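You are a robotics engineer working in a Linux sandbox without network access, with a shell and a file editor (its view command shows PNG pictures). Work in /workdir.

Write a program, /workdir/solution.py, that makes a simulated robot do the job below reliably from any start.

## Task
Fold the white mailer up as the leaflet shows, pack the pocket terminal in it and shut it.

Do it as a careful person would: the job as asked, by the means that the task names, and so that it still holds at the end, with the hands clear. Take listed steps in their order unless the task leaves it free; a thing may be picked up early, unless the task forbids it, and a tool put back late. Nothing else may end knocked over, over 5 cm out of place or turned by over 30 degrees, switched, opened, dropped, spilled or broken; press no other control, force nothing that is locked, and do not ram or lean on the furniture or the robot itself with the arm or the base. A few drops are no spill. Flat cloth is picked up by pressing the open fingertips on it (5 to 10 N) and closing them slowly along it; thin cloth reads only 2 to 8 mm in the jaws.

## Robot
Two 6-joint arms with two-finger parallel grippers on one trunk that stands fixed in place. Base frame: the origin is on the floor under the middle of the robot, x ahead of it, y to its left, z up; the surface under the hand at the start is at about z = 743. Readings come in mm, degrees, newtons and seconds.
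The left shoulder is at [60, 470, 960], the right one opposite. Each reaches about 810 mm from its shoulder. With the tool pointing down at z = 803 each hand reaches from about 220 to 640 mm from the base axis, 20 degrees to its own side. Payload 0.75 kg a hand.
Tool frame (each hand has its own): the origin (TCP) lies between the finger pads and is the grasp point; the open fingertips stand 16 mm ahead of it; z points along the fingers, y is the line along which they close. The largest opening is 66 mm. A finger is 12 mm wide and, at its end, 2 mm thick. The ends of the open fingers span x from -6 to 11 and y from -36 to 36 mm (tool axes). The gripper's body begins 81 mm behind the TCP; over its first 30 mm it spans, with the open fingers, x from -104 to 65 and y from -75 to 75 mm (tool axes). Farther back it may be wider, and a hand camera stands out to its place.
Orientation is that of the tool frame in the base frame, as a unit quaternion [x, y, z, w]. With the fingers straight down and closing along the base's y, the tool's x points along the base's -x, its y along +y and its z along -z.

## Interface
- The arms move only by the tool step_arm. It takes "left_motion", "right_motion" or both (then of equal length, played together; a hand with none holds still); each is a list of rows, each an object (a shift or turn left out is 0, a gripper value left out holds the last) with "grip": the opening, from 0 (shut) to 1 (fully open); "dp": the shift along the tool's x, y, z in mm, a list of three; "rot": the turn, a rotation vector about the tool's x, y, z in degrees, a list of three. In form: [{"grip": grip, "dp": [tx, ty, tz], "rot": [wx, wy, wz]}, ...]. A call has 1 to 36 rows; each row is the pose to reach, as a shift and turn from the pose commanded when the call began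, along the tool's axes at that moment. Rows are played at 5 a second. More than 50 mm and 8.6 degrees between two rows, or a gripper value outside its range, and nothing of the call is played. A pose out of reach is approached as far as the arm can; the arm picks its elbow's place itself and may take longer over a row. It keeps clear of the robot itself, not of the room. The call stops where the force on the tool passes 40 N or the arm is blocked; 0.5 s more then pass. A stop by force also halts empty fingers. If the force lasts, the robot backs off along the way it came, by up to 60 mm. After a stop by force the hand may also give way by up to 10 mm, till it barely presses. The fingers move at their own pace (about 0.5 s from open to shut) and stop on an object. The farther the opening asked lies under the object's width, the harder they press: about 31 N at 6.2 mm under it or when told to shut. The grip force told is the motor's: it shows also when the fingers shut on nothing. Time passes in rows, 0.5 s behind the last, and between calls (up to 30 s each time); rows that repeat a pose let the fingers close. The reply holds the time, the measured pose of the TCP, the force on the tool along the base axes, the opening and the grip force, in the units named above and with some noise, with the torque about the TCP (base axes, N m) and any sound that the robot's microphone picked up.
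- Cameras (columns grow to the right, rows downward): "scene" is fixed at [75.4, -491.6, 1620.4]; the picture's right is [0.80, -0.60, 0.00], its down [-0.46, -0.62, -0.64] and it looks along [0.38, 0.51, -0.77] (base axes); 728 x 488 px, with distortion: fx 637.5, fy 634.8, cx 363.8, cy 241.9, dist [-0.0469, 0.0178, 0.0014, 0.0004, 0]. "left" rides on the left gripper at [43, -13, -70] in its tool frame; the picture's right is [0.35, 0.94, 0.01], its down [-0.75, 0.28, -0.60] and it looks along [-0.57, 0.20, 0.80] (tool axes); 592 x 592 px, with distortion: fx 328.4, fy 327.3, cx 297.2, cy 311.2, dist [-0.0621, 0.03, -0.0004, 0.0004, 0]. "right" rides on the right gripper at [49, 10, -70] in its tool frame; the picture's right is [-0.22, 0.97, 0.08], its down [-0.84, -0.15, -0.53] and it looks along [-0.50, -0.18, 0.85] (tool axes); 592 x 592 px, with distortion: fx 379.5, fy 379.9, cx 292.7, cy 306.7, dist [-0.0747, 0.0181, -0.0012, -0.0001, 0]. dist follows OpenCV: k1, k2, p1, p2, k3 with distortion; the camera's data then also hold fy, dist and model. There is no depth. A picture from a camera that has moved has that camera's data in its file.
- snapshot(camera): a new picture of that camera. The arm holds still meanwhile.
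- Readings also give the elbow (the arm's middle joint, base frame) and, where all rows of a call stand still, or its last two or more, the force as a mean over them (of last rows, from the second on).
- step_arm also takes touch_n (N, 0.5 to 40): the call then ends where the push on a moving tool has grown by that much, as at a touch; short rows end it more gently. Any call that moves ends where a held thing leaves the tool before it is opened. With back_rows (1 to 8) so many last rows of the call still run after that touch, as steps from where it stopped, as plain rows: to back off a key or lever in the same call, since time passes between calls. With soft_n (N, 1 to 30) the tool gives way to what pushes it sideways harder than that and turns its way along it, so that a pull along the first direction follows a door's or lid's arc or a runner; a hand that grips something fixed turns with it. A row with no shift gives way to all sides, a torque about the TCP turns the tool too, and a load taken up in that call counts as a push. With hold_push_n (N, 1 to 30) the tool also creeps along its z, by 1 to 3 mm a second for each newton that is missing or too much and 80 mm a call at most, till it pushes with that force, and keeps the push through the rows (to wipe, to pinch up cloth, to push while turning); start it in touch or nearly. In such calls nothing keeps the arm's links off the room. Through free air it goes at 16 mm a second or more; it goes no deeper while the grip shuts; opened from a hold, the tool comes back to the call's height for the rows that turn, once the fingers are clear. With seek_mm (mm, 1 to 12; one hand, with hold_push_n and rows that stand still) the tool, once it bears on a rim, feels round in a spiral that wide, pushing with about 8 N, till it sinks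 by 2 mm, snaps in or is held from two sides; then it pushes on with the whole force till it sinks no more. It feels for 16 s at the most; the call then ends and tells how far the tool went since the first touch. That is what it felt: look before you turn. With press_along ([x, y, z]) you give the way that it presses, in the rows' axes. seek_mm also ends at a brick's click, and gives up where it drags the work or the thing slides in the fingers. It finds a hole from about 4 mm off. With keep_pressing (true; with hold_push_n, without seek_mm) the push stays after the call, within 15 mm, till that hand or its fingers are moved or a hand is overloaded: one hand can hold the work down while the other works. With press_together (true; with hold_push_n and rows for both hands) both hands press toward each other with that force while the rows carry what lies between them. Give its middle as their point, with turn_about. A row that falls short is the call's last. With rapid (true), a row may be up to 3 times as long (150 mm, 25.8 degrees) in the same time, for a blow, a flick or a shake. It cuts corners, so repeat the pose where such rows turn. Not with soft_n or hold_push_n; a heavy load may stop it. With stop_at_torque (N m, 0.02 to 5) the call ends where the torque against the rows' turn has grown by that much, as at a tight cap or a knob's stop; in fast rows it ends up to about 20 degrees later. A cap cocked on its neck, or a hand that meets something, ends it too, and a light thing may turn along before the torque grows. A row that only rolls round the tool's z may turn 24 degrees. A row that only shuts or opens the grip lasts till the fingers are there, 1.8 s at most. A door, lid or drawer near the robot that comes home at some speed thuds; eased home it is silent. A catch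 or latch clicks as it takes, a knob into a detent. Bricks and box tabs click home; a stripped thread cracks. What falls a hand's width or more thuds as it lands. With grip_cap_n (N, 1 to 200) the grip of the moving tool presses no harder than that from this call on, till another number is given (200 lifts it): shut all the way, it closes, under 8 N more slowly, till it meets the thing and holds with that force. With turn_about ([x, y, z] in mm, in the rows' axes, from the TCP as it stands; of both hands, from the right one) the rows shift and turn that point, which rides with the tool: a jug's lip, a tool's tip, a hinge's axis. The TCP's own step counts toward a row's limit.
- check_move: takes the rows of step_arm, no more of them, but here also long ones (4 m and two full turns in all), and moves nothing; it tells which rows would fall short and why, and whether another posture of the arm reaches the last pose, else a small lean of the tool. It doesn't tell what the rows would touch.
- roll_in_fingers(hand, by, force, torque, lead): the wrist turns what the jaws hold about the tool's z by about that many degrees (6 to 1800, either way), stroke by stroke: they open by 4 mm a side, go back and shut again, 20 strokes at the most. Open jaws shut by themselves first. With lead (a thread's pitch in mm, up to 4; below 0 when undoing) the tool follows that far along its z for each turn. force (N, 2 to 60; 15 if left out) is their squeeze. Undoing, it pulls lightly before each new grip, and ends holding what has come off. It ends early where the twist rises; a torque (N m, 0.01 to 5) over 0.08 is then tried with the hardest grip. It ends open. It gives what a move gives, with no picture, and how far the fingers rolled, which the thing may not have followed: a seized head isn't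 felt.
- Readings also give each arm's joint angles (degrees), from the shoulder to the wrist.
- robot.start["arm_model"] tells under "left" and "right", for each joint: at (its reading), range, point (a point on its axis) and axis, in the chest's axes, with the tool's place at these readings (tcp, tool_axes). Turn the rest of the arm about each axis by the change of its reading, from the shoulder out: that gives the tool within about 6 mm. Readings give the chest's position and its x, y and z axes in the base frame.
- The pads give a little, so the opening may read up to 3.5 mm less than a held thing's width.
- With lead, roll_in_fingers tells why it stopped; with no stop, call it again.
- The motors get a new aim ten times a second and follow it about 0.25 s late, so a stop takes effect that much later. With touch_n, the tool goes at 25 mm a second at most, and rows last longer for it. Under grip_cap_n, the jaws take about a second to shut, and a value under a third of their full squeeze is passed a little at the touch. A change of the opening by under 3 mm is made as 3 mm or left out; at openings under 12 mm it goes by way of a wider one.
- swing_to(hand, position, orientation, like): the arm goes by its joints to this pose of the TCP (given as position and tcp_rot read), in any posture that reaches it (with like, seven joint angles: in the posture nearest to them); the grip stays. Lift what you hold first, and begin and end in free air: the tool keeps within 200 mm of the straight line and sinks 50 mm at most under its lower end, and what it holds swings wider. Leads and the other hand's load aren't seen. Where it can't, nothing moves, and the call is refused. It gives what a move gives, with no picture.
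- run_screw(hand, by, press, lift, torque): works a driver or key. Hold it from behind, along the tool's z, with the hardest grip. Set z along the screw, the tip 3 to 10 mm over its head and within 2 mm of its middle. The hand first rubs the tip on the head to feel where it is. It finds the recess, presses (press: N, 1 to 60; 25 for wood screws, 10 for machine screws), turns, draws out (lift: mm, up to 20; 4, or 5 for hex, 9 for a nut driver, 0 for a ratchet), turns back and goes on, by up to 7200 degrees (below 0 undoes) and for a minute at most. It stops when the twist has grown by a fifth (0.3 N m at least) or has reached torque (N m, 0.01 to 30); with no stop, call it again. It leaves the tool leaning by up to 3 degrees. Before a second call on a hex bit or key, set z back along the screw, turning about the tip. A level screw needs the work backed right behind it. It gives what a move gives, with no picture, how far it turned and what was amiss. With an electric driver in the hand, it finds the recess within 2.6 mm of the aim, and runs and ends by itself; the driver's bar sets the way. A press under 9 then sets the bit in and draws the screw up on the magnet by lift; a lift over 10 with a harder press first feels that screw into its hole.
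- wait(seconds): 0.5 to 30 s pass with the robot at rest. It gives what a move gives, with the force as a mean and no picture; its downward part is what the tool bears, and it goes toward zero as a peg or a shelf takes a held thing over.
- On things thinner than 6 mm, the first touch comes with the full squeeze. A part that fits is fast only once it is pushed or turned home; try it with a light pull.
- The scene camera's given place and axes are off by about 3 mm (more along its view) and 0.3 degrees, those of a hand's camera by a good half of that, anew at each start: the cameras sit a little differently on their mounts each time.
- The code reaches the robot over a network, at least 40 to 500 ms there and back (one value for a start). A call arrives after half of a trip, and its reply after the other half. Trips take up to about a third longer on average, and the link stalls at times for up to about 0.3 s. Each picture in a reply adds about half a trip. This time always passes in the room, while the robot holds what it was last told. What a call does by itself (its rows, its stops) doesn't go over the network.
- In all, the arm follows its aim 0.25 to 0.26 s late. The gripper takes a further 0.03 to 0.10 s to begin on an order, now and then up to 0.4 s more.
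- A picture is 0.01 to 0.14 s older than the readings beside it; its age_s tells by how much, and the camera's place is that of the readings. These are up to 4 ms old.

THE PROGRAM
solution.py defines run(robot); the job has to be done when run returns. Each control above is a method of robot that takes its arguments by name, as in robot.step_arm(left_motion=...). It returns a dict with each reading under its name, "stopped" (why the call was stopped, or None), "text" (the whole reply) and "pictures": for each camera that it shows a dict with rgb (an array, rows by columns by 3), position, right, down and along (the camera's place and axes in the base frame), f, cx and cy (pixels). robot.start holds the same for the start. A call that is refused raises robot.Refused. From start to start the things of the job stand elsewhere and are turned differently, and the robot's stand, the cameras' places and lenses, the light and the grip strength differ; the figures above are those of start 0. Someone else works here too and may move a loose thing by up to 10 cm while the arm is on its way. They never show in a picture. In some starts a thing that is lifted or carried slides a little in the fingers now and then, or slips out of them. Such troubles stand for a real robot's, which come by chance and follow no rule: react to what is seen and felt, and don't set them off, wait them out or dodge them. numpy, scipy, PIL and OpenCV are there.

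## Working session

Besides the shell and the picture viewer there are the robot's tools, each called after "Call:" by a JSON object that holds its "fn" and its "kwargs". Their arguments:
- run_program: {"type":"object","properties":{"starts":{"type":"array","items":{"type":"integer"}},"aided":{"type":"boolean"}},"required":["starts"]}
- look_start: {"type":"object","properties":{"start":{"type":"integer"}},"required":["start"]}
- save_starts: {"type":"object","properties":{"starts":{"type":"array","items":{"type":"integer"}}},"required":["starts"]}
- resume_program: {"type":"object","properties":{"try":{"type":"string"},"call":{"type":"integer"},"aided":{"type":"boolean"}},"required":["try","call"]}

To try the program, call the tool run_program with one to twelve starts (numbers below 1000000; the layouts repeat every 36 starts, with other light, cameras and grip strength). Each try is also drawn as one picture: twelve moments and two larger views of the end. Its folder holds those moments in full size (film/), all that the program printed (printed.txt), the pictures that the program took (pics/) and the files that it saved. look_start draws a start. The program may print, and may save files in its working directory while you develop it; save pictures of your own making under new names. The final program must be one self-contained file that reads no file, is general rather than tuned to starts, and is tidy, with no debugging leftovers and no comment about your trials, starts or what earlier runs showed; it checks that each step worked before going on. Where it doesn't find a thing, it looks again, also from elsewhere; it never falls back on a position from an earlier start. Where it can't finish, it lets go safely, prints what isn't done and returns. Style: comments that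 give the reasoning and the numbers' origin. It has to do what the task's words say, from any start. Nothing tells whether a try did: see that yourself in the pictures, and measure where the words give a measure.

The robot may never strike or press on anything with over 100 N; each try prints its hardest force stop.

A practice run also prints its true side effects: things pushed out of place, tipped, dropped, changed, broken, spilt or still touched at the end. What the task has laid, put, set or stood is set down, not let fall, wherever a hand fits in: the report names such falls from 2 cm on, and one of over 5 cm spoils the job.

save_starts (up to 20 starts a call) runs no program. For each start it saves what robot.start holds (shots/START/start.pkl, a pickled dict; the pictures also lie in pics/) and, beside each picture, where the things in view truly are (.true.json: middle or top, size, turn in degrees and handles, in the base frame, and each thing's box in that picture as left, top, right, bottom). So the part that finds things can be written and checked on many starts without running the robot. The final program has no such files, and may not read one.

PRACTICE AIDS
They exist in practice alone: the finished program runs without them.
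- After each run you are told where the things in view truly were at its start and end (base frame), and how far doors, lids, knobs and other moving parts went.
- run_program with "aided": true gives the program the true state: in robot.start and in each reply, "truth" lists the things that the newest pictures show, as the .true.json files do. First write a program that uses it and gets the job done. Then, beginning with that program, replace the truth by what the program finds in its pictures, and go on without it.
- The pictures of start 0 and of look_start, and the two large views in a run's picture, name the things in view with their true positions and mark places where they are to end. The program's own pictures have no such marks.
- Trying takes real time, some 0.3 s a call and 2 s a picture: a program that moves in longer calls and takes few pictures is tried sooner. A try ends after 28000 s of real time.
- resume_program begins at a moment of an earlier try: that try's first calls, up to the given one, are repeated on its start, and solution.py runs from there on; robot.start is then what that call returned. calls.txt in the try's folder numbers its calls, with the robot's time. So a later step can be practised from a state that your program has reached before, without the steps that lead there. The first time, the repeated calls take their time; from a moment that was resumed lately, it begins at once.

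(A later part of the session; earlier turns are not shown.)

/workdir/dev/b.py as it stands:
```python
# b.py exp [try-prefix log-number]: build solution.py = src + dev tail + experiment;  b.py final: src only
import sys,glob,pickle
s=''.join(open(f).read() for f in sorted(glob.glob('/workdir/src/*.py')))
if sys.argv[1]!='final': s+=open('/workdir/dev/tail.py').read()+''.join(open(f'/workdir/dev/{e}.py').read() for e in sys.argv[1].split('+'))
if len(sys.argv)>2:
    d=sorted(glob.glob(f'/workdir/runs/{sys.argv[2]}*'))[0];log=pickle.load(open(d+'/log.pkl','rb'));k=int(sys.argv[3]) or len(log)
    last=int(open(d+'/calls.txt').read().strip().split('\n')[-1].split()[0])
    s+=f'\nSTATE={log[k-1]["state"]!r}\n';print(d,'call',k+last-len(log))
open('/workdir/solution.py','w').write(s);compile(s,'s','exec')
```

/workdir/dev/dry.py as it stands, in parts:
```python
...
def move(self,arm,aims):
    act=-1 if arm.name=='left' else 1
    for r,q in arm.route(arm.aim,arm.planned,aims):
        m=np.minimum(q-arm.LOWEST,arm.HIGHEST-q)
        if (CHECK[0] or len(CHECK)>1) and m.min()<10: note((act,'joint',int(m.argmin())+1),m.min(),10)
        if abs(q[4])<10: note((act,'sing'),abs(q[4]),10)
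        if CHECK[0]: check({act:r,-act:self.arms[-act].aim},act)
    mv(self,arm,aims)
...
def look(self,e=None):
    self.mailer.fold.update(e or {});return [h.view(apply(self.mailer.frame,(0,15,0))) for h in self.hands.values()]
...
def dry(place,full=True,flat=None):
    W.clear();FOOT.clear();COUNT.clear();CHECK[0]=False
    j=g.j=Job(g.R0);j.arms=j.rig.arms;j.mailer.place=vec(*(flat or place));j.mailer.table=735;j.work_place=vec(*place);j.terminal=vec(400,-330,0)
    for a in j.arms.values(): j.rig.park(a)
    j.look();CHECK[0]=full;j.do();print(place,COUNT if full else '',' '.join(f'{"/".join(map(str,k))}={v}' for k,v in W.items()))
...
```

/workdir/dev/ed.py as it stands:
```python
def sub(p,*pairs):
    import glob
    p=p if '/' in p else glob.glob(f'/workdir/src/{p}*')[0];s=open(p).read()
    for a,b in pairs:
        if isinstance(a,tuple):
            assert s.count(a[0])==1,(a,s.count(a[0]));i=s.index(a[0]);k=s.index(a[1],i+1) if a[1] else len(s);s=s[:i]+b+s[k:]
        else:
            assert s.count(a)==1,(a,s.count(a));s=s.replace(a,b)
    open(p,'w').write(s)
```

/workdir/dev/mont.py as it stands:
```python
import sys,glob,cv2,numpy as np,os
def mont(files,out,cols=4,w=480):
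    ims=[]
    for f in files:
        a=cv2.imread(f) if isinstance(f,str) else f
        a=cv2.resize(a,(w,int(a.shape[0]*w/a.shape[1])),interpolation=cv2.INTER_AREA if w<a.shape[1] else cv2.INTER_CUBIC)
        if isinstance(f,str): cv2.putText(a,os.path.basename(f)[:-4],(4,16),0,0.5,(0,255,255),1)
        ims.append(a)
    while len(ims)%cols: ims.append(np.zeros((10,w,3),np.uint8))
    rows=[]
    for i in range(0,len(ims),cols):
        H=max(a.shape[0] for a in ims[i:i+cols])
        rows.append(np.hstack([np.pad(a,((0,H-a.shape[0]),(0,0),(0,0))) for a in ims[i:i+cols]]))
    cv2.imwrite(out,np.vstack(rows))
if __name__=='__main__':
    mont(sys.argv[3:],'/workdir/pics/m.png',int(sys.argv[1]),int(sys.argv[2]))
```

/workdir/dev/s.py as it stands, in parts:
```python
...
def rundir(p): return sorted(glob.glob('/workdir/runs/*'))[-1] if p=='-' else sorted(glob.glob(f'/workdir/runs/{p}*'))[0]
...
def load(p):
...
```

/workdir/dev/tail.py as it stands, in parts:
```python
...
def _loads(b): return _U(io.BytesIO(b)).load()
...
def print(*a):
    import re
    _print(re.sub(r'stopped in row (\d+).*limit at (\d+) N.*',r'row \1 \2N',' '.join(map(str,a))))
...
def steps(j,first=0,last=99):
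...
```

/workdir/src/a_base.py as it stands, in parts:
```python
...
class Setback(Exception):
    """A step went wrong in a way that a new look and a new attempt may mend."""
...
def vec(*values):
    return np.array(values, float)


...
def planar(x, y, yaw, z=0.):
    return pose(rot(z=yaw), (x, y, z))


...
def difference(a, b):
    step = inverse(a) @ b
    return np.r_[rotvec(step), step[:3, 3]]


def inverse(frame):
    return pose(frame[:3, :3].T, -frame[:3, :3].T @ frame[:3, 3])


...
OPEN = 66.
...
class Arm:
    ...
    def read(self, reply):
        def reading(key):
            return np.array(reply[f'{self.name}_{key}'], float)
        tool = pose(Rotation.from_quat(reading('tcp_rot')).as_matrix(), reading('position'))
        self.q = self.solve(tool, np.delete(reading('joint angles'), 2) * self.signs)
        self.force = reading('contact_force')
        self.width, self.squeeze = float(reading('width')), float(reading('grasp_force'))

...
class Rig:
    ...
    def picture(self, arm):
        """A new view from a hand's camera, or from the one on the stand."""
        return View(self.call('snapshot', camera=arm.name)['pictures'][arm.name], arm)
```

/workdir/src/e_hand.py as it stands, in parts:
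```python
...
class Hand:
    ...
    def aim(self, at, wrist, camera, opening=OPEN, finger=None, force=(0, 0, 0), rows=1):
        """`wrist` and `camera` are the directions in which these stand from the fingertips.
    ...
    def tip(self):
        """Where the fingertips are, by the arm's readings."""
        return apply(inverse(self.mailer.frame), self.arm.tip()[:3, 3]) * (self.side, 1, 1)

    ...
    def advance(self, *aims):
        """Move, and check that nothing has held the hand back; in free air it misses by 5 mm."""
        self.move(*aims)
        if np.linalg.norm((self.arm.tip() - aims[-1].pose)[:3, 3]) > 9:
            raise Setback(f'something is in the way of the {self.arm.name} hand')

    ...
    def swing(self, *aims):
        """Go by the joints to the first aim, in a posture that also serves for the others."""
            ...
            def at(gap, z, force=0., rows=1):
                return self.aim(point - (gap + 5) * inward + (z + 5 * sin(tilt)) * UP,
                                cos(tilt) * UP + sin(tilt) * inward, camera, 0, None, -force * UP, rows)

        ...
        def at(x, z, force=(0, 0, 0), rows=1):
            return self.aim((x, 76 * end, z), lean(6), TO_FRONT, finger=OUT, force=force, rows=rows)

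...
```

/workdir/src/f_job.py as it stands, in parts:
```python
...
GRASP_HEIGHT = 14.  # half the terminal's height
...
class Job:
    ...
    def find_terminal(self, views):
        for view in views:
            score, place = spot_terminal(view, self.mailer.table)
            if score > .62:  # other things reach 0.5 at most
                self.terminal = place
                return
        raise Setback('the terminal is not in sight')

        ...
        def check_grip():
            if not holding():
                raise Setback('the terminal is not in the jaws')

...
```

Call:
{"fn": "run_program", "kwargs": {"starts": [23,28,106,137,150,181], "aided": true}}

```text
start 23: the program ran to its end; ended at 916 s after 426 calls; force stops 0; side effects: none; picture: runs/085_start23/film.png
truly, at the start (base frame, mm): white mailer middle [339.0, 168.0, 739.0], turned -97.0 degrees; pocket terminal middle [457.0, -158.0, 752.0], turned 91.0 degrees; white mailer inside top [343.0, 167.0, 740.0], turned -97.0 degrees; white mailer right inner wall middle [316.0, -9.0, 739.0], turned to 0.0 degrees (shut 90.0, open 0.0); white mailer right wall top middle [319.0, 19.0, 739.0], turned to 0.0 degrees (shut 90.0, open 0.0); white mailer right outer wall middle [323.0, 47.0, 739.0], turned to 0.0 degrees (shut 90.0, open 0.0); white mailer right back ear middle [403.0, 41.0, 739.0], turned to 0.0 degrees (shut 90.0, open 0.0); white mailer right front ear middle [244.0, 61.0, 739.0], turned to -0.0 degrees (shut 90.0, open 0.0); white mailer right lid wing middle [489.0, 41.0, 739.0], turned to 0.0 degrees (shut 90.0, open 0.0); white mailer left outer wall middle [354.0, 289.0, 739.0], turned to 0.0 degrees (shut 90.0, open 0.0); white mailer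 back wall middle [420.0, 157.0, 739.0], turned to -0.0 degrees (shut 90.0, open 0.0); white mailer left wall top middle [358.0, 317.0, 739.0], turned to 0.0 degrees (shut 90.0, open 0.0); white mailer left back ear middle [434.0, 274.0, 739.0], turned to 0.0 degrees (shut 90.0, open 0.0); white mailer left front ear middle [274.0, 295.0, 739.0], turned to -0.0 degrees (shut 90.0, open 0.0); white mailer front wall middle [258.0, 178.0, 739.0], turned to 0.0 degrees (shut 90.0, open 0.0); white mailer left inner wall middle [362.0, 344.0, 739.0], turned to 0.0 degrees (shut 90.0, open 0.0)
truly, at the end (base frame, mm): white mailer left wall top middle [365.0, 154.0, 791.0], turned to 88.6 degrees (shut 90.0, open 0.0); white mailer right wall top middle [369.0, -34.0, 791.0], turned to 88.0 degrees (shut 90.0, open 0.0); white mailer left lid wing middle [364.0, 148.0, 770.0], turned to 87.9 degrees (shut 90.0, open 0.0); white mailer left outer wall middle [365.0, 156.0, 765.0], turned to 89.5 degrees (shut 90.0, open 0.0); white mailer right lid wing middle [367.0, -28.0, 770.0], turned to 87.9 degrees (shut 90.0, open 0.0); white mailer right outer wall middle [369.0, -36.0, 765.0], turned to 89.5 degrees (shut 90.0, open 0.0); white mailer left inner wall middle [365.0, 151.0, 766.0], turned to 91.6 degrees (shut 90.0, open 0.0); white mailer right inner wall middle [369.0, -31.0, 766.0], turned to 92.2 degrees (shut 90.0, open 0.0); white mailer lid middle [367.0, 60.0, 789.0], turned to 90.9 degrees (shut 90.0, open 0.0); white mailer back wall middle [423.0, 61.0, 765.0], turned to 91.3 degrees (shut 90.0, open 0.0); white mailer front wall middle [311.0, 59.0, 765.0], turned to 89.1 degrees (shut 90.0, open 0.0); white mailer tuck flap middle [313.0, 59.0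, 764.0], turned to 88.7 degrees (shut 90.0, open 0.0); mailer leaflet middle [701.0, 111.0, 871.0], turned -101.0 degrees; flat battery middle [350.0, -452.0, 744.0], turned -119.0 degrees; round speaker middle [238.0, -422.0, 743.0], turned -72.0 degrees; carton of seal labels middle [620.0, -435.0, 854.0], turned -58.0 degrees
truly, parts that move: white mailer right inner wall turns from 90 (shut) to 0 (open) degrees: 0 at the start, 0 to 111.6 on the way, 92.2 at the end; white mailer right wall top turns from 90 (shut) to 0 (open) degrees: 0 at the start, -0.5 to 101.4 on the way, 88 at the end; white mailer right outer wall turns from 90 (shut) to 0 (open) degrees: 0 at the start, 0 to 90.5 on the way, 89.5 at the end; white mailer right back ear turns from 90 (shut) to 0 (open) degrees: 0 at the start, -5.7 to 165.9 on the way, 89.5 at the end; white mailer right front ear turns from 90 (shut) to 0 (open) degrees: -0 at the start, -42.3 to 169.7 on the way, 89.5 at the end; white mailer right lid wing turns from 90 (shut) to 0 (open) degrees: 0 at the start, -0.5 to 88 on the way, 87.9 at the end; white mailer left outer wall turns from 90 (shut) to 0 (open) degrees: 0 at the start, 0 to 90.5 on the way, 89.5 at the end; white mailer back wall turns from 90 (shut) to 0 (open) degrees: -0 at the start, -0 to 142.1 on the way, 91.3 at the end
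27 cal [338.4 164.7 -97.4] [-0.6 -3.3] 1.2 7
57 rise -1 -0.0
92 cal [321.6  68.3 -83.8] [ 0.6 -1.7] 0.6 20
98 rise -1 -0.7
118 rise 1 -0.9
148 AGAIN [373  53 -91] q82   
169 AGAIN [374  56 -89] q83 RFE=-2  
  !! 295 ['heard: click, click']
  !! 311 ['heard: click, click']
END
cpu 69

start 28: the program ran to its end; ended at 992 s after 413 calls; force stops 0; side effects: none; picture: runs/085_start28/film.png
truly, at the start (base frame, mm): white mailer middle [301.0, 129.0, 739.0], turned -91.0 degrees; pocket terminal middle [369.0, -178.0, 751.0], turned 101.0 degrees; white mailer inside top [305.0, 129.0, 740.0], turned -91.0 degrees; white mailer left back ear middle [383.0, 245.0, 739.0], turned to 0.0 degrees (shut 90.0, open 0.0); white mailer left wall top middle [304.0, 279.0, 739.0], turned to 0.0 degrees (shut 90.0, open 0.0); white mailer left outer wall middle [303.0, 251.0, 739.0], turned to 0.0 degrees (shut 90.0, open 0.0); white mailer left inner wall middle [304.0, 307.0, 739.0], turned to 0.0 degrees (shut 90.0, open 0.0); white mailer left lid wing middle [468.0, 232.0, 739.0], turned to 0.0 degrees (shut 90.0, open 0.0); white mailer left front ear middle [222.0, 248.0, 739.0], turned to -0.0 degrees (shut 90.0, open 0.0); white mailer back wall middle [383.0, 127.0, 739.0], turned to -0.0 degrees (shut 90.0, open 0.0); white mailer lid middle [463.0, 125.0, 739.0], turned to -0.0 degrees (shut 90.0, open 0.0); white mailer right inner wall middle [297.0, -49.0, 739.0], turned to 0.0 degrees (shut 90.0, open 0.0); white mailer right wall top middle [298.0, -22.0, 739.0], turned to 0.0 degrees (shut 90.0, open 0.0); white mailer front wall middle [219.0, 130.0, 739.0], turned to 0.0 degrees (shut 90.0, open 0.0); white mailer right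 outer wall middle [298.0, 7.0, 739.0], turned to 0.0 degrees (shut 90.0, open 0.0); white mailer right front ear middle [218.0, 13.0, 739.0], turned to -0.0 degrees (shut 90.0, open 0.0)
truly, at the end (base frame, mm): white mailer right wall top middle [359.0, -38.0, 791.0], turned to 89.5 degrees (shut 90.0, open 0.0); white mailer left wall top middle [356.0, 149.0, 791.0], turned to 87.9 degrees (shut 90.0, open 0.0); white mailer right lid wing middle [358.0, -32.0, 769.0], turned to 88.0 degrees (shut 90.0, open 0.0); white mailer right outer wall middle [359.0, -40.0, 765.0], turned to 89.5 degrees (shut 90.0, open 0.0); white mailer left lid wing middle [355.0, 144.0, 769.0], turned to 87.9 degrees (shut 90.0, open 0.0); white mailer right inner wall middle [359.0, -36.0, 765.0], turned to 90.7 degrees (shut 90.0, open 0.0); white mailer left outer wall middle [356.0, 152.0, 765.0], turned to 89.5 degrees (shut 90.0, open 0.0); white mailer left inner wall middle [356.0, 147.0, 766.0], turned to 92.2 degrees (shut 90.0, open 0.0); white mailer lid middle [358.0, 56.0, 789.0], turned to 91.5 degrees (shut 90.0, open 0.0); white mailer back wall middle [413.0, 57.0, 765.0], turned to 90.7 degrees (shut 90.0, open 0.0); white mailer tuck flap middle [304.0, 55.0, 764.0], turned to 88.0 degrees (shut 90.0, open 0.0); white mailer front wall middle [301.0, 55.0, 765.0], turned to 89.3 degrees (shut 90.0, open 0.0); mailer leaflet middle [724.0, 88.0, 871.0], turned -85.0 degrees; round speaker middle [471.0, -449.0, 742.0], turned -129.0 degrees; stripe reader middle [377.0, -514.0, 743.0], turned -103.0 degrees
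truly, parts that move: white mailer left back ear turns from 90 (shut) to 0 (open) degrees: 0 at the start, -13.9 to 162.7 on the way, 89.5 at the end; white mailer left wall top turns from 90 (shut) to 0 (open) degrees: 0 at the start, -0.3 to 93.2 on the way, 87.9 at the end; white mailer left outer wall turns from 90 (shut) to 0 (open) degrees: 0 at the start, 0 to 90.5 on the way, 89.5 at the end; white mailer left inner wall turns from 90 (shut) to 0 (open) degrees: 0 at the start, 0 to 106.6 on the way, 92.2 at the end; white mailer left lid wing turns from 90 (shut) to 0 (open) degrees: 0 at the start, -1.3 to 87.9 on the way, 87.9 at the end; white mailer left front ear turns from 90 (shut) to 0 (open) degrees: -0 at the start, -46.2 to 164.4 on the way, 89.5 at the end; white mailer back wall turns from 90 (shut) to 0 (open) degrees: -0 at the start, -0 to 146.3 on the way, 90.7 at the end; white mailer lid turns from 90 (shut) to 0 (open) degrees: -0 at the start, -26.1 to 91.5 on the way, 91.5 at the end
27 cal [301.7 129.2 -90.9] [0.7 0.2] 0.7 6
putting the terminal aside: something is in the way of the right hand
80 rise -1 -1.3
115 cal [294.   68.8 -83.9] [1.  0.8] 0.5 18
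121 rise -1 -0.8
141 rise 1 -2.0
193 T [370  51 -90] q66 BW=86 LBE=-4  
207 T [370  51 -90] q66 BW=78 LBE=94  
  !! 287 ['heard: click, click']
  !! 302 ['heard: click, click']
END
cpu 69

start 106: the program ran to its end; ended at 980 s after 432 calls; force stops 0; side effects: none; picture: runs/085_start106/film.png
truly, at the start (base frame, mm): white mailer middle [315.0, 120.0, 744.0], turned -64.0 degrees; pocket terminal middle [423.0, -258.0, 757.0], turned -134.0 degrees; white mailer inside top [318.0, 122.0, 745.0], turned -64.0 degrees; white mailer right inner wall middle [394.0, -39.0, 744.0], turned to 0.0 degrees (shut 90.0, open 0.0); white mailer right wall top middle [382.0, -14.0, 744.0], turned to 0.0 degrees (shut 90.0, open 0.0); white mailer left back ear middle [334.0, 261.0, 744.0], turned to 0.0 degrees (shut 90.0, open 0.0); white mailer back wall middle [388.0, 157.0, 744.0], turned to -0.0 degrees (shut 90.0, open 0.0); white mailer right outer wall middle [369.0, 11.0, 744.0], turned to 0.0 degrees (shut 90.0, open 0.0); white mailer right front ear middle [295.0, -21.0, 744.0], turned to -0.0 degrees (shut 90.0, open 0.0); white mailer left lid wing middle [415.0, 289.0, 744.0], turned to 0.0 degrees (shut 90.0, open 0.0); white mailer lid middle [461.0, 193.0, 744.0], turned to -0.0 degrees (shut 90.0, open 0.0); white mailer left outer wall middle [260.0, 229.0, 744.0], turned to 0.0 degrees (shut 90.0, open 0.0); white mailer left wall top middle [248.0, 255.0, 744.0], turned to 0.0 degrees (shut 90.0, open 0.0); white mailer right back ear middle [439.0, 50.0, 744.0], turned to 0.0 degrees (shut 90.0, open 0.0); white mailer left inner wall middle [235.0, 280.0, 744.0], turned to 0.0 degrees (shut 90.0, open 0.0); white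 mailer tuck flap middle [530.0, 227.0, 744.0], turned to -0.0 degrees (shut 90.0, open 0.0)
truly, at the end (base frame, mm): white mailer left wall top middle [361.0, 145.0, 796.0], turned to 89.4 degrees (shut 90.0, open 0.0); white mailer right wall top middle [368.0, -42.0, 796.0], turned to 89.9 degrees (shut 90.0, open 0.0); white mailer left lid wing middle [360.0, 140.0, 775.0], turned to 87.8 degrees (shut 90.0, open 0.0); white mailer left outer wall middle [361.0, 148.0, 770.0], turned to 89.5 degrees (shut 90.0, open 0.0); white mailer right lid wing middle [366.0, -37.0, 775.0], turned to 87.8 degrees (shut 90.0, open 0.0); white mailer right outer wall middle [368.0, -44.0, 770.0], turned to 89.5 degrees (shut 90.0, open 0.0); white mailer left inner wall middle [362.0, 143.0, 771.0], turned to 90.8 degrees (shut 90.0, open 0.0); white mailer right inner wall middle [368.0, -40.0, 771.0], turned to 90.4 degrees (shut 90.0, open 0.0); white mailer lid middle [364.0, 52.0, 794.0], turned to 90.9 degrees (shut 90.0, open 0.0); white mailer back wall middle [420.0, 53.0, 770.0], turned to 91.3 degrees (shut 90.0, open 0.0); white mailer front wall middle [308.0, 50.0, 770.0], turned to 89.1 degrees (shut 90.0, open 0.0); white mailer tuck flap middle [310.0, 50.0, 769.0], turned to 88.7 degrees (shut 90.0, open 0.0); mailer leaflet middle [722.0, 112.0, 876.0], turned -95.0 degrees; round speaker middle [343.0, -488.0, 748.0], turned -50.0 degrees
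truly, parts that move: white mailer right inner wall turns from 90 (shut) to 0 (open) degrees: 0 at the start, 0 to 111.7 on the way, 90.4 at the end; white mailer right wall top turns from 90 (shut) to 0 (open) degrees: 0 at the start, -0.4 to 101.8 on the way, 89.9 at the end; white mailer left back ear turns from 90 (shut) to 0 (open) degrees: 0 at the start, -12.4 to 161.1 on the way, 89.5 at the end; white mailer back wall turns from 90 (shut) to 0 (open) degrees: -0 at the start, -0 to 145.5 on the way, 91.3 at the end; white mailer right outer wall turns from 90 (shut) to 0 (open) degrees: 0 at the start, 0 to 90.5 on the way, 89.5 at the end; white mailer right front ear turns from 90 (shut) to 0 (open) degrees: -0 at the start, -40.1 to 171.8 on the way, 89.5 at the end; white mailer left lid wing turns from 90 (shut) to 0 (open) degrees: 0 at the start, -1.4 to 87.9 on the way, 87.8 at the end; white mailer lid turns from 90 (shut) to 0 (open) degrees: -0 at the start, -26.9 to 90.9 on the way, 90.9 at the end
27 cal [309.6 122.  -63.7] [-5.4  2. ] 1.7 7
57 rise -1 -1.4
68 rise -1 -1.3
103 cal [309.7  73.4 -88.3] [-4.3  2.4] 1.3 20
109 rise -1 -1.1
129 rise 1 -1.7
  !! 276 ['heard: click, click']
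  !! 291 ['heard: click, click']
packing the terminal: something is in the way of the right hand
while the right hand withdrew, a place is out of the right arm's reach
END
cpu 75

start 137: the program ran to its end; ended at 895 s after 393 calls; force stops 0; side effects: none; picture: runs/085_start137/film.png
truly, at the start (base frame, mm): white mailer middle [352.0, 146.0, 748.0], turned -87.0 degrees; pocket terminal middle [342.0, -97.0, 761.0], turned 70.0 degrees; white mailer inside top [356.0, 146.0, 749.0], turned -87.0 degrees; white mailer left back ear middle [425.0, 268.0, 748.0], turned to -0.0 degrees (shut 90.0, open 0.0); white mailer left outer wall middle [344.0, 267.0, 748.0], turned to -0.0 degrees (shut 90.0, open 0.0); white mailer left wall top middle [343.0, 296.0, 748.0], turned to -0.0 degrees (shut 90.0, open 0.0); white mailer left inner wall middle [341.0, 323.0, 748.0], turned to -0.0 degrees (shut 90.0, open 0.0); white mailer right inner wall middle [362.0, -32.0, 747.0], turned to -0.0 degrees (shut 90.0, open 0.0); white mailer right wall top middle [361.0, -4.0, 748.0], turned to -0.0 degrees (shut 90.0, open 0.0); white mailer right outer wall middle [359.0, 24.0, 748.0], turned to -0.0 degrees (shut 90.0, open 0.0); white mailer left front ear middle [264.0, 258.0, 748.0], turned to 0.0 degrees (shut 90.0, open 0.0); white mailer back wall middle [434.0, 151.0, 748.0], turned to -0.0 degrees (shut 90.0, open 0.0); white mailer left lid wing middle [510.0, 262.0, 748.0], turned to -0.0 degrees (shut 90.0, open 0.0); white mailer right front ear middle [278.0, 23.0, 747.0], turned to 0.0 degrees (shut 90.0, open 0.0); white mailer right back ear middle [439.0, 33.0, 748.0], turned to -0.0 degrees (shut 90.0, open 0.0);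 white mailer front wall middle [270.0, 141.0, 747.0], turned to 0.0 degrees (shut 90.0, open 0.0)
truly, at the end (base frame, mm): white mailer left wall top middle [351.0, 144.0, 800.0], turned to 87.9 degrees (shut 90.0, open 0.0); white mailer right wall top middle [357.0, -43.0, 799.0], turned to 89.7 degrees (shut 90.0, open 0.0); white mailer left lid wing middle [349.0, 138.0, 778.0], turned to 87.8 degrees (shut 90.0, open 0.0); white mailer left outer wall middle [351.0, 146.0, 774.0], turned to 89.5 degrees (shut 90.0, open 0.0); white mailer right lid wing middle [355.0, -38.0, 778.0], turned to 88.8 degrees (shut 90.0, open 0.0); white mailer right outer wall middle [357.0, -46.0, 774.0], turned to 89.5 degrees (shut 90.0, open 0.0); white mailer left inner wall middle [351.0, 142.0, 774.0], turned to 92.2 degrees (shut 90.0, open 0.0); white mailer right inner wall middle [357.0, -41.0, 774.0], turned to 89.5 degrees (shut 90.0, open 0.0); white mailer lid middle [354.0, 50.0, 797.0], turned to 90.7 degrees (shut 90.0, open 0.0); white mailer back wall middle [409.0, 52.0, 773.0], turned to 91.5 degrees (shut 90.0, open 0.0); white mailer front wall middle [297.0, 48.0, 773.0], turned to 89.0 degrees (shut 90.0, open 0.0); white mailer tuck flap middle [299.0, 49.0, 772.0], turned to 88.8 degrees (shut 90.0, open 0.0); flat battery middle [548.0, -350.0, 751.0], turned -107.0 degrees; stripe reader middle [348.0, -409.0, 751.0], turned -75.0 degrees; round speaker middle [435.0, -418.0, 750.0], turned -99.0 degrees; mailer leaflet middle [735.0, 235.0, 879.0], turned -85.0 degrees
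truly, parts that move: white mailer left back ear turns from 90 (shut) to 0 (open) degrees: -0 at the start, -4.7 to 158.3 on the way, 89.5 at the end; white mailer left outer wall turns from 90 (shut) to 0 (open) degrees: -0 at the start, -0 to 90.5 on the way, 89.5 at the end; white mailer left wall top turns from 90 (shut) to 0 (open) degrees: -0 at the start, -0.5 to 103.1 on the way, 87.9 at the end; white mailer left inner wall turns from 90 (shut) to 0 (open) degrees: -0 at the start, -0 to 107.7 on the way, 92.2 at the end; white mailer right inner wall turns from 90 (shut) to 0 (open) degrees: -0 at the start, -0 to 104.2 on the way, 89.5 at the end; white mailer right wall top turns from 90 (shut) to 0 (open) degrees: -0 at the start, -0.6 to 100.1 on the way, 89.7 at the end; white mailer right outer wall turns from 90 (shut) to 0 (open) degrees: -0 at the start, -0 to 90.5 on the way, 89.5 at the end; white mailer left front ear turns from 90 (shut) to 0 (open) degrees: 0 at the start, -53 to 170.8 on the way, 89.5 at the end
27 cal [350.6 144.6 -86.3] [-1.4 -1.4] 1.4 7
57 rise -1 -2.0
92 cal [358.5  70.9 -86.5] [-2.5  0.9] 2.5 20
98 rise -1 -1.7
118 rise 1 -1.3
  !! 266 ['heard: click, click']
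  !! 282 ['heard: click, click']
END
cpu 63

start 150: the program ran to its end; ended at 994 s after 415 calls; force stops 0; side effects: none; picture: runs/085_start150/film.png
truly, at the start (base frame, mm): white mailer middle [319.0, 235.0, 735.0], turned -118.0 degrees; pocket terminal middle [417.0, -48.0, 748.0], turned -93.0 degrees; white mailer inside top [322.0, 233.0, 736.0], turned -118.0 degrees; white mailer left front ear middle [302.0, 376.0, 735.0], turned to -0.0 degrees (shut 90.0, open 0.0); white mailer left outer wall middle [376.0, 343.0, 735.0], turned to 0.0 degrees (shut 90.0, open 0.0); white mailer left wall top middle [389.0, 368.0, 735.0], turned to 0.0 degrees (shut 90.0, open 0.0); white mailer left inner wall middle [402.0, 392.0, 735.0], turned to 0.0 degrees (shut 90.0, open 0.0); white mailer front wall middle [247.0, 273.0, 735.0], turned to 0.0 degrees (shut 90.0, open 0.0); white mailer left back ear middle [445.0, 302.0, 735.0], turned to 0.0 degrees (shut 90.0, open 0.0); white mailer right inner wall middle [236.0, 77.0, 735.0], turned to 0.0 degrees (shut 90.0, open 0.0); white mailer right back ear middle [335.0, 93.0, 735.0], turned to 0.0 degrees (shut 90.0, open 0.0); white mailer right wall top middle [249.0, 102.0, 735.0], turned to 0.0 degrees (shut 90.0, open 0.0); white mailer right outer wall middle [262.0, 127.0, 735.0], turned to 0.0 degrees (shut 90.0, open 0.0); white mailer right lid wing middle [416.0, 64.0, 735.0], turned to 0.0 degrees (shut 90.0, open 0.0); white mailer back wall middle [392.0, 197.0, 735.0], turned to -0.0 degrees (shut 90.0, open 0.0); white mailer right front ear middle [193.0, 168.0, 735.0], turned to -0.0 degrees (shut 90.0, open 0.0)
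truly, at the end (base frame, mm): white mailer right wall top middle [379.0, -40.0, 787.0], turned to 89.0 degrees (shut 90.0, open 0.0); white mailer left wall top middle [354.0, 146.0, 787.0], turned to 88.8 degrees (shut 90.0, open 0.0); white mailer right lid wing middle [377.0, -35.0, 766.0], turned to 88.0 degrees (shut 90.0, open 0.0); white mailer right outer wall middle [379.0, -42.0, 761.0], turned to 89.5 degrees (shut 90.0, open 0.0); white mailer left lid wing middle [353.0, 140.0, 766.0], turned to 87.9 degrees (shut 90.0, open 0.0); white mailer right inner wall middle [379.0, -38.0, 762.0], turned to 91.1 degrees (shut 90.0, open 0.0); white mailer left outer wall middle [354.0, 148.0, 761.0], turned to 89.5 degrees (shut 90.0, open 0.0); white mailer left inner wall middle [354.0, 143.0, 762.0], turned to 91.3 degrees (shut 90.0, open 0.0); white mailer lid middle [367.0, 53.0, 785.0], turned to 90.8 degrees (shut 90.0, open 0.0); white mailer back wall middle [422.0, 60.0, 761.0], turned to 91.4 degrees (shut 90.0, open 0.0); white mailer front wall middle [311.0, 45.0, 761.0], turned to 89.1 degrees (shut 90.0, open 0.0); white mailer tuck flap middle [313.0, 46.0, 760.0], turned to 88.7 degrees (shut 90.0, open 0.0); round speaker middle [351.0, -386.0, 739.0], turned -54.0 degrees; mailer leaflet middle [727.0, 262.0, 867.0], turned -95.0 degrees; flat battery middle [469.0, -419.0, 739.0], turned -79.0 degrees; stripe reader middle [245.0, -436.0, 739.0], turned -87.0 degrees
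truly, parts that move: white mailer left front ear turns from 90 (shut) to 0 (open) degrees: -0 at the start, -63.4 to 171.2 on the way, 89.5 at the end; white mailer left outer wall turns from 90 (shut) to 0 (open) degrees: 0 at the start, -0.4 to 90.5 on the way, 89.5 at the end; white mailer left wall top turns from 90 (shut) to 0 (open) degrees: 0 at the start, -0.3 to 101.8 on the way, 88.8 at the end; white mailer left inner wall turns from 90 (shut) to 0 (open) degrees: 0 at the start, 0 to 109 on the way, 91.3 at the end; white mailer front wall turns from 90 (shut) to 0 (open) degrees: 0 at the start, 0 to 158.7 on the way, 89.1 at the end; white mailer left back ear turns from 90 (shut) to 0 (open) degrees: 0 at the start, -5.4 to 166.1 on the way, 89.5 at the end; white mailer right inner wall turns from 90 (shut) to 0 (open) degrees: 0 at the start, 0 to 106.8 on the way, 91.1 at the end; white mailer right back ear turns from 90 (shut) to 0 (open) degrees: 0 at the start, -5.6 to 164.3 on the way, 89.5 at the end
27 cal [ 323.   233.4 -117.2] [ 4.  -1.6] 1.7 7
53 rise -1 -1.6
64 rise -1 -1.9
99 cal [300.4  69.6 -87.5] [4.4 0.6] -1.7 20
105 rise -1 -0.1
125 rise 1 -0.2
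  !! 291 ['heard: click, click']
  !! 307 ['heard: click, click']
END
cpu 66

start 181: the program ran to its end; ended at 904 s after 432 calls; force stops 0; side effects: none; picture: runs/085_start181/film.png
truly, at the start (base frame, mm): white mailer middle [397.0, 309.0, 739.0], turned -84.0 degrees; pocket terminal middle [419.0, -98.0, 752.0], turned -144.0 degrees; white mailer inside top [401.0, 310.0, 740.0], turned -84.0 degrees; white mailer left outer wall middle [384.0, 431.0, 739.0], turned to 0.0 degrees (shut 90.0, open 0.0); white mailer left wall top middle [381.0, 459.0, 739.0], turned to 0.0 degrees (shut 90.0, open 0.0); white mailer left front ear middle [304.0, 418.0, 739.0], turned to -0.0 degrees (shut 90.0, open 0.0); white mailer left inner wall middle [378.0, 487.0, 739.0], turned to 0.0 degrees (shut 90.0, open 0.0); white mailer left back ear middle [464.0, 435.0, 739.0], turned to 0.0 degrees (shut 90.0, open 0.0); white mailer front wall middle [315.0, 301.0, 739.0], turned to 0.0 degrees (shut 90.0, open 0.0); white mailer back wall middle [478.0, 318.0, 739.0], turned to -0.0 degrees (shut 90.0, open 0.0); white mailer left lid wing middle [550.0, 433.0, 739.0], turned to 0.0 degrees (shut 90.0, open 0.0); white mailer lid middle [559.0, 326.0, 739.0], turned to -0.0 degrees (shut 90.0, open 0.0); white mailer right front ear middle [329.0, 184.0, 739.0], turned to -0.0 degrees (shut 90.0, open 0.0); white mailer right inner wall middle [415.0, 132.0, 739.0], turned to 0.0 degrees (shut 90.0, open 0.0); white mailer right outer wall middle [409.0, 188.0, 739.0], turned to 0.0 degrees (shut 90.0, open 0.0); white mailer right wall top middle [412.0, 160.0, 739.0], turned to 0.0 degrees (shut 90.0, open 0.0)
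truly, at the end (base frame, mm): white mailer right wall top middle [352.0, -39.0, 791.0], turned to 87.3 degrees (shut 90.0, open 0.0); white mailer left wall top middle [350.0, 148.0, 791.0], turned to 88.3 degrees (shut 90.0, open 0.0); white mailer right lid wing middle [350.0, -34.0, 770.0], turned to 87.9 degrees (shut 90.0, open 0.0); white mailer left lid wing middle [349.0, 143.0, 770.0], turned to 87.9 degrees (shut 90.0, open 0.0); white mailer right outer wall middle [352.0, -42.0, 765.0], turned to 89.5 degrees (shut 90.0, open 0.0); white mailer left outer wall middle [350.0, 150.0, 765.0], turned to 89.5 degrees (shut 90.0, open 0.0); white mailer right inner wall middle [352.0, -37.0, 766.0], turned to 92.7 degrees (shut 90.0, open 0.0); white mailer left inner wall middle [350.0, 146.0, 766.0], turned to 91.9 degrees (shut 90.0, open 0.0); white mailer lid middle [351.0, 54.0, 789.0], turned to 91.0 degrees (shut 90.0, open 0.0); white mailer back wall middle [406.0, 55.0, 765.0], turned to 91.1 degrees (shut 90.0, open 0.0); white mailer front wall middle [295.0, 54.0, 765.0], turned to 89.3 degrees (shut 90.0, open 0.0); white mailer tuck flap middle [297.0, 54.0, 764.0], turned to 88.5 degrees (shut 90.0, open 0.0); round speaker middle [424.0, -347.0, 742.0], turned -118.0 degrees; stripe reader middle [342.0, -385.0, 743.0], turned -74.0 degrees; flat battery middle [579.0, -311.0, 743.0], turned -105.0 degrees; aerial frame middle [460.0, -442.0, 743.0], turned -31.0 degrees
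truly, parts that move: white mailer left outer wall turns from 90 (shut) to 0 (open) degrees: 0 at the start, 0 to 90.5 on the way, 89.5 at the end; white mailer left wall top turns from 90 (shut) to 0 (open) degrees: 0 at the start, -0.3 to 99.1 on the way, 88.3 at the end; white mailer left front ear turns from 90 (shut) to 0 (open) degrees: -0 at the start, -36.1 to 164.3 on the way, 89.5 at the end; white mailer left inner wall turns from 90 (shut) to 0 (open) degrees: 0 at the start, 0 to 103.3 on the way, 91.9 at the end; white mailer left back ear turns from 90 (shut) to 0 (open) degrees: 0 at the start, -14.8 to 159.7 on the way, 89.5 at the end; white mailer front wall turns from 90 (shut) to 0 (open) degrees: 0 at the start, 0 to 152 on the way, 89.3 at the end; white mailer back wall turns from 90 (shut) to 0 (open) degrees: -0 at the start, -0 to 146.7 on the way, 91.1 at the end; white mailer left lid wing turns from 90 (shut) to 0 (open) degrees: 0 at the start, -1.4 to 88.1 on the way, 87.9 at the end
27 cal [400.1 312.7 -84. ] [3.1 3.7] -1.1 7
53 rise -1 -0.3
64 rise -1 -0.8
80 rise -1 -1.1
bringing the blank between the hands: the left arm has no posture for the push
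97 rise -1 -1.3
132 cal [332.5  68.6 -92.5] [3.5 2.6] 0.6 20
138 rise -1 -1.3
158 rise 1 -1.3
  !! 310 ['heard: click, click']
  !! 325 ['heard: click, click']
END
cpu 75
```

```bash
cd /workdir/dev; cp -r ../src ../bak/src085; cat > ct.py <<'E'
# ct.py run : the terminal's carries
exec(open('s.py').read())
for r in sys.argv[1:]:
  log=pickle.load(open(rundir(r)+'/log.pkl','rb'));print(r)
  for i,l in enumerate(log):
    if 'carry_terminal' in l['where'] and 'view' not in l['where'] and 'overviews' not in l['where']:
        j=_loads(log[i+1]['state']) if l['r']['pictures'] else _loads(l['state'])
        if l['r']['pictures']:
            t=[v for v in l['r'].get('truth',[]) if 'terminal' in v['name']]
            print(i+1,'pic',j.terminal,[(x['centre'],x['yaw']) for x in t])
        elif 'advance' in l['where'] or 'advance' in log[i-1]['where']:
            a=j.rig.last_moved;B=inverse(planar(*j.terminal,j.mailer.table))
            print(i+1,a.name[0],np.round((B@a.aim.pose)[:3,3]),'tip',(B@a.tip())[:3,3],'z',np.round((B@a.aim.pose)[:3,2],2),'x',np.round((B@a.aim.pose)[:3,0],2),'F',np.round(B[:3,:3]@a.force),'T',l['r'][a.name+'_ft_torque'],'w',a.width,'STOP'*bool(l['r']['stopped']))
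E
python ct.py 085_start28 085_start106
```

```text
085_start28
33 pic [ 371. -177. -168.] [([369.0, -178.0, 751.0], 101.0)]
35 pic [ 371. -177. -168.] [([369.0, -178.0, 751.0], 101.0)]
36 r [ 0.  0. 84.] tip [ 0.6  1.1 82.6] z [ 0. -0. -1.] x [ 1. -0. -0.] F [-1. -0.  1.] T [0.0, 0.01, -0.06] w 65.9 
37 r [ 0.  0. 59.] tip [ 0.3  1.  58. ] z [ 0. -0. -1.] x [ 1. -0. -0.] F [0. 0. 1.] T [-0.03, 0.04, -0.02] w 65.9 
38 r [ 0.  0. 36.] tip [-0.2  0.8 35.4] z [ 0. -0. -1.] x [ 1. -0. -0.] F [-0.  0.  0.] T [-0.06, 0.04, -0.04] w 65.9 
39 r [ 0.  0. 14.] tip [-0.2  0.9 26.9] z [ 0. -0. -1.] x [ 1. -0. -0.] F [ 9.  6. 28.] T [-1.22, 0.2, -0.34] w 65.9 
54 pic [ 437. -185. -169.] [([435.0, -186.0, 751.0], 101.0)]
56 pic [ 436. -185. -169.] [([435.0, -186.0, 751.0], 101.0)]
57 r [ 0.  0. 84.] tip [-0.5  1.3 83.7] z [-0.  0. -1.] x [-1.  0. -0.] F [-0.  0.  1.] T [-0.01, 0.03, 0.06] w 65.9 
58 r [ 0.  0. 59.] tip [ 0.   1.4 58.7] z [-0.  0. -1.] x [-1.  0. -0.] F [-0.  0.  1.] T [-0.06, 0.04, 0.02] w 65.9 
59 r [ 0.  0. 36.] tip [-0.4  1.1 35.5] z [-0.  0. -1.] x [-1.  0. -0.] F [-0. -0.  1.] T [0.0, 0.05, 0.02] w 65.9 
60 r [ 0.  0. 14.] tip [-0.  1. 14.] z [-0.  0. -1.] x [-1.  0. -0.] F [-0.  0.  0.] T [-0.02, 0.0, 0.03] w 65.9 
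61 r [ 0.  0. 14.] tip [ 0.1  0.7 13.7] z [-0.  0. -1.] x [-1.  0. -0.] F [-2. -2.  7.] T [-0.36, 0.14, 0.0] w 57.6 
331 pic [ 529. -303.   90.] [([525.0, -306.0, 751.0], -1.0)]
333 pic [ 529. -303.   90.] [([525.0, -306.0, 751.0], -1.0)]
334 r [-18.   0.  80.] tip [-18.8   0.9  78.8] z [ 0.3 -0.  -1. ] x [1.  0.  0.3] F [-0. -0.  0.] T [0.01, 0.01, 0.01] w 65.5 
335 r [-12.   0.  56.] tip [-11.7   0.9  54.6] z [ 0.3 -0.  -1. ] x [1.  0.  0.3] F [ 0. -1.  1.] T [-0.05, 0.06, 0.04] w 65.5 
336 r [-6.  0. 33.] tip [-6.2  1.  32.2] z [ 0.3 -0.  -1. ] x [1.  0.  0.3] F [-0. -1.  1.] T [-0.04, 0.03, 0.07] w 65.5 
337 r [ 0.  0. 12.] tip [ 0.1 -1.3 12.8] z [ 0.3 -0.  -1. ] x [1.  0.  0.3] F [0. 0. 1.] T [0.0, 0.06, 0.01] w 65.5 
338 r [ 0.  0. 12.] tip [ 0.4 -1.3 12.6] z [ 0.3 -0.  -1. ] x [1.  0.  0.3] F [-1.  1.  2.] T [0.01, 0.08, 0.01] w 57.8 
085_start106
31 pic [ 417. -256.  -45.] [([423.0, -258.0, 757.0], -134.0)]
33 pic [ 417. -256.  -45.] [([423.0, -258.0, 757.0], -134.0)]
34 r [ 0.  0. 84.] tip [-1.2 -0.1 81.6] z [ 0. -0. -1.] x [ 1.  0. -0.] F [0. 0. 2.] T [-0.03, 0.0, -0.04] w 66.0 
35 r [ 0.  0. 59.] tip [-1.2 -1.2 57.3] z [ 0. -0. -1.] x [ 1.  0. -0.] F [0. 1. 0.] T [-0.02, 0.03, -0.05] w 66.0 
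36 r [ 0.  0. 36.] tip [-0.5 -0.3 34.7] z [ 0. -0. -1.] x [ 1.  0. -0.] F [0. 0. 0.] T [-0.02, 0.04, 0.01] w 66.0 
37 r [ 0.  0. 14.] tip [-1.2  0.2 11.5] z [ 0. -0. -1.] x [ 1.  0. -0.] F [-0.  0.  1.] T [0.0, 0.02, -0.01] w 66.0 
38 r [ 0.  0. 14.] tip [-0.5 -0.6 10.7] z [ 0. -0. -1.] x [ 1.  0. -0.] F [ 0. -1.  1.] T [-0.04, 0.06, -0.04] w 57.9 
320 pic [ 422. -349.    0.] [([429.0, -350.0, 757.0], -89.0)]
322 pic [ 422. -349.    0.] [([429.0, -350.0, 757.0], -89.0)]
323 r [18.  0. 80.] tip [18.8  0.3 79.1] z [-0.3 -0.  -1. ] x [ 1.   0.  -0.3] F [1. 1. 1.] T [0.01, 0.02, -0.02] w 65.8 
324 r [12.  0. 56.] tip [ 9.4  1.4 55.8] z [-0.3 -0.  -1. ] x [ 1.   0.  -0.3] F [ 0.  1. -0.] T [-0.01, 0.01, -0.01] w 65.8 
325 r [ 6.  0. 34.] tip [ 4.5 -0.4 33.1] z [-0.3 -0.  -1. ] x [ 1.   0.  -0.3] F [0. 0. 0.] T [-0.02, 0.02, 0.0] w 65.8 
326 r [ 0.  0. 12.] tip [ 3.3  0.  26.6] z [-0.3 -0.  -1. ] x [ 1.   0.  -0.3] F [-4. -5. 30.] T [0.87, 0.07, 0.09] w 64.7 
350 pic [ 474. -340.    0.] [([480.0, -341.0, 757.0], -90.0)]
352 pic [ 474. -340.    0.] [([480.0, -341.0, 757.0], -90.0)]
353 r [18.  0. 80.] tip [18.9 -0.3 80.8] z [-0.3  0.  -1. ] x [-1.   0.   0.3] F [1. 1. 2.] T [-0.02, 0.0, -0.05] w 65.8 
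354 r [12.  0. 56.] tip [11.9  0.2 54.7] z [-0.3  0.  -1. ] x [-1.   0.   0.3] F [ 1. -0.  2.] T [0.01, 0.02, -0.03] w 65.8 
355 r [ 6.  0. 34.] tip [ 4.6  1.6 33.4] z [-0.3  0.  -1. ] x [-1.   0.   0.3] F [ 0. -0.  0.] T [-0.03, 0.01, -0.02] w 65.8 
356 r [ 0.  0. 12.] tip [-2.3  0.1 11.7] z [-0.3  0.  -1. ] x [-1.   0.   0.3] F [1. 0. 1.] T [0.01, 0.03, -0.02] w 65.8 
357 r [ 0.  0. 12.] tip [-2.6 -0.1 11.5] z [-0.3  0.  -1. ] x [-1.   0.   0.3] F [ 1. -0.  3.] T [-0.11, 0.04, -0.02] w 57.9 
```

```bash
cd /workdir/dev; python - <<'E'
from ed import sub
sub('f',
(("        # The jaws clear the terminal by 4 mm a side","        *way, (place, height)"),
'''        self.failed_grasps.append(style)  # until it has worked
        hand.swing(*aims)
        # The jaws clear the terminal by only 4 mm a side, so keep looking on the way down.
        for back in (95, 58, 24):
            aimed_at = self.terminal
            hand.advance(at(aimed_at, GRASP_HEIGHT, OPEN, 3, back))
            self.find_terminal([self.rig.picture(hand.arm)])
            if abs(difference(planar(*aimed_at), planar(*self.terminal))).max() > back / 3:
                raise Setback('the terminal is not where it was')
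        hand.advance(*[at(self.terminal, GRASP_HEIGHT, OPEN, 3, back) for back in (21, 0)])
        hand.move(at(self.terminal, GRASP_HEIGHT, 0, 4))
        check_grip()
        self.failed_grasps.clear()
'''))
E
cat > y.py <<'E'
QUIET=True
_st=spot_terminal
def spot_terminal(v,t):
    s,p=_st(v,t);T=TRUTH.get('pocket terminal');print(len(LOG),'%.2f'%s,p,T['centre'][:2],T['yaw']);return s,p
def main(j):
    j.look();steps(j,18,18);print("END")
E
python - <<'E'
import pickle
log=pickle.load(open('/workdir/runs/085_start106/log.pkl','rb'))
print([i+1 for i,l in enumerate(log) if 'pack' in l['where']][:1])
E
cat d2.py | head -30; cat dry.py
```

```text
[311]
exec(open('dry.py').read().split('if __name__')[0])
dry((362,55,-88))
for p in ((387,55,-88),(350,45,-84),(350,65,-92),(350,65,-84),(398,45,-92),(398,65,-84)): dry(p,False)
# dry run of all folding steps at a work place: reach, clearance to table/platform/other hand/panels, footprint
import sys;sys.path.insert(0,'/workdir/dev')
import g,s as N,numpy as np,traceback
from s import *
W={};FOOT=[];CHECK=[True]
def where():
    w=[f.name for f in traceback.extract_stack() if f.filename=='<string>' and f.name not in('move','swing','turn_joints','park','perform','do','fold','attempt','step','<lambda>')];return w[-1] if w else ''
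def note(k,d,lim):
    if d<lim: k=(where(),*k);W[k]=min(W.get(k,99),round(d))
def check(P,act):
    j=g.j;Wd={s:g.world(s,a._replace(opening=round(a.opening/6)*6))[0] for s,a in P.items()}
    for k,v in Wd[act].items():
        FOOT.append((where(),apply(inverse(j.mailer.frame),v)))
        if k[0] not in 'tf' or k=='fore': note((act,k,'table'),v[:,2].min()-j.mailer.table,10);note((act,k,'plat'),g.hd(v,g.bx((-200,175),(-605,605),(813,833))),14)
    for k,v in Wd[-1].items():
        for n,w in Wd[1].items(): note((k,n),g.hd(v,w),20)
mv=Rig.move;tj=Rig.turn_joints;COUNT={};MARG={}
def move(self,arm,aims):
    act=-1 if arm.name=='left' else 1
    for r,q in arm.route(arm.aim,arm.planned,aims):
        m=np.minimum(q-arm.LOWEST,arm.HIGHEST-q)
        if (CHECK[0] or len(CHECK)>1) and m.min()<10: note((act,'joint',int(m.argmin())+1),m.min(),10)
        if abs(q[4])<10: note((act,'sing'),abs(q[4]),10)
        if CHECK[0]: check({act:r,-act:self.arms[-act].aim},act)
    mv(self,arm,aims)
def turn(self,arm,q):
    act=-1 if arm.name=='left' else 1
    if CHECK[0]:
        for r in np.linspace(arm.planned,q,8): check({act:arm.aim._replace(pose=arm.tool(r)@TIP),-act:self.arms[-act].aim},act)
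    tj(self,arm,q)
def call(self,c,**a):
    COUNT[c]=COUNT.get(c,0)+1
    for arm in self.arms.values(): arm.q=arm.planned;arm.width=arm.aim.opening or 58
    return dict(stopped=None,text='')
def look(self,e=None):
    self.mailer.fold.update(e or {});return [h.view(apply(self.mailer.frame,(0,15,0))) for h in self.hands.values()]
def attempt(self,goal,step,attempts=1):
    if goal.split()[0] in('finding','putting','bringing','measuring'): return
    try: step(0)
    except Setback as e: W['FAIL',[f.name for f in traceback.extract_tb(e.__traceback__) if f.name not in('perform','swing','move')][-1],TAG[0]]=str(e).split()[-3][0];[self.rig.park(a) for a in self.rig.arms.values()]
TAG=[''];fo=Job.fold
def fold(self,goal,moves,angles,clicks=0):
    TAG[0]=abbr(list(angles)[0]);fo(self,goal,moves,angles);self.mailer.fold.update({k:v[0] for k,v in angles.items()});self.mailer.place=self.work_place.copy()
Job.fold=fold
Rig.move=move;Rig.turn_joints=turn;Rig.call=call;Rig.picture=lambda*a:None;Job.look=look;Job.attempt=attempt;Job.find_terminal=lambda*a:None
def dry(place,full=True,flat=None):
    W.clear();FOOT.clear();COUNT.clear();CHECK[0]=False
    j=g.j=Job(g.R0);j.arms=j.rig.arms;j.mailer.place=vec(*(flat or place));j.mailer.table=735;j.work_place=vec(*place);j.terminal=vec(400,-330,0)
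    for a in j.arms.values(): j.rig.park(a)
    j.look();CHECK[0]=full;j.do();print(place,COUNT if full else '',' '.join(f'{"/".join(map(str,k))}={v}' for k,v in W.items()))
if __name__=='__main__':
    dry((355,25,-90))
    for n in dict(FOOT):
        P=np.vstack([p for k,p in FOOT if k==n]);low=P[P[:,2]<38]
        print(n,'leaflet %.0f'%(P[:,1]-.73*P[:,2]).max(),'' if not len(low) else 'low |x|<%.0f y %.0f..%.0f'%(abs(low[:,0]).max(),low[:,1].min(),low[:,1].max()),end='; ')
```

```bash
cd /workdir/dev; python - <<'E'
from ed import sub
sub('/workdir/dev/dry.py',("j.terminal=vec(400,-330,0)","j.terminal=vec(400,-330,0);j.room=type('R',(),{'clearance':lambda s,p,tall=0:np.full(len(p),300.)})()"))
E
python b.py y 085_start106 310
```

```text
/workdir/runs/085_start106 call 310
```

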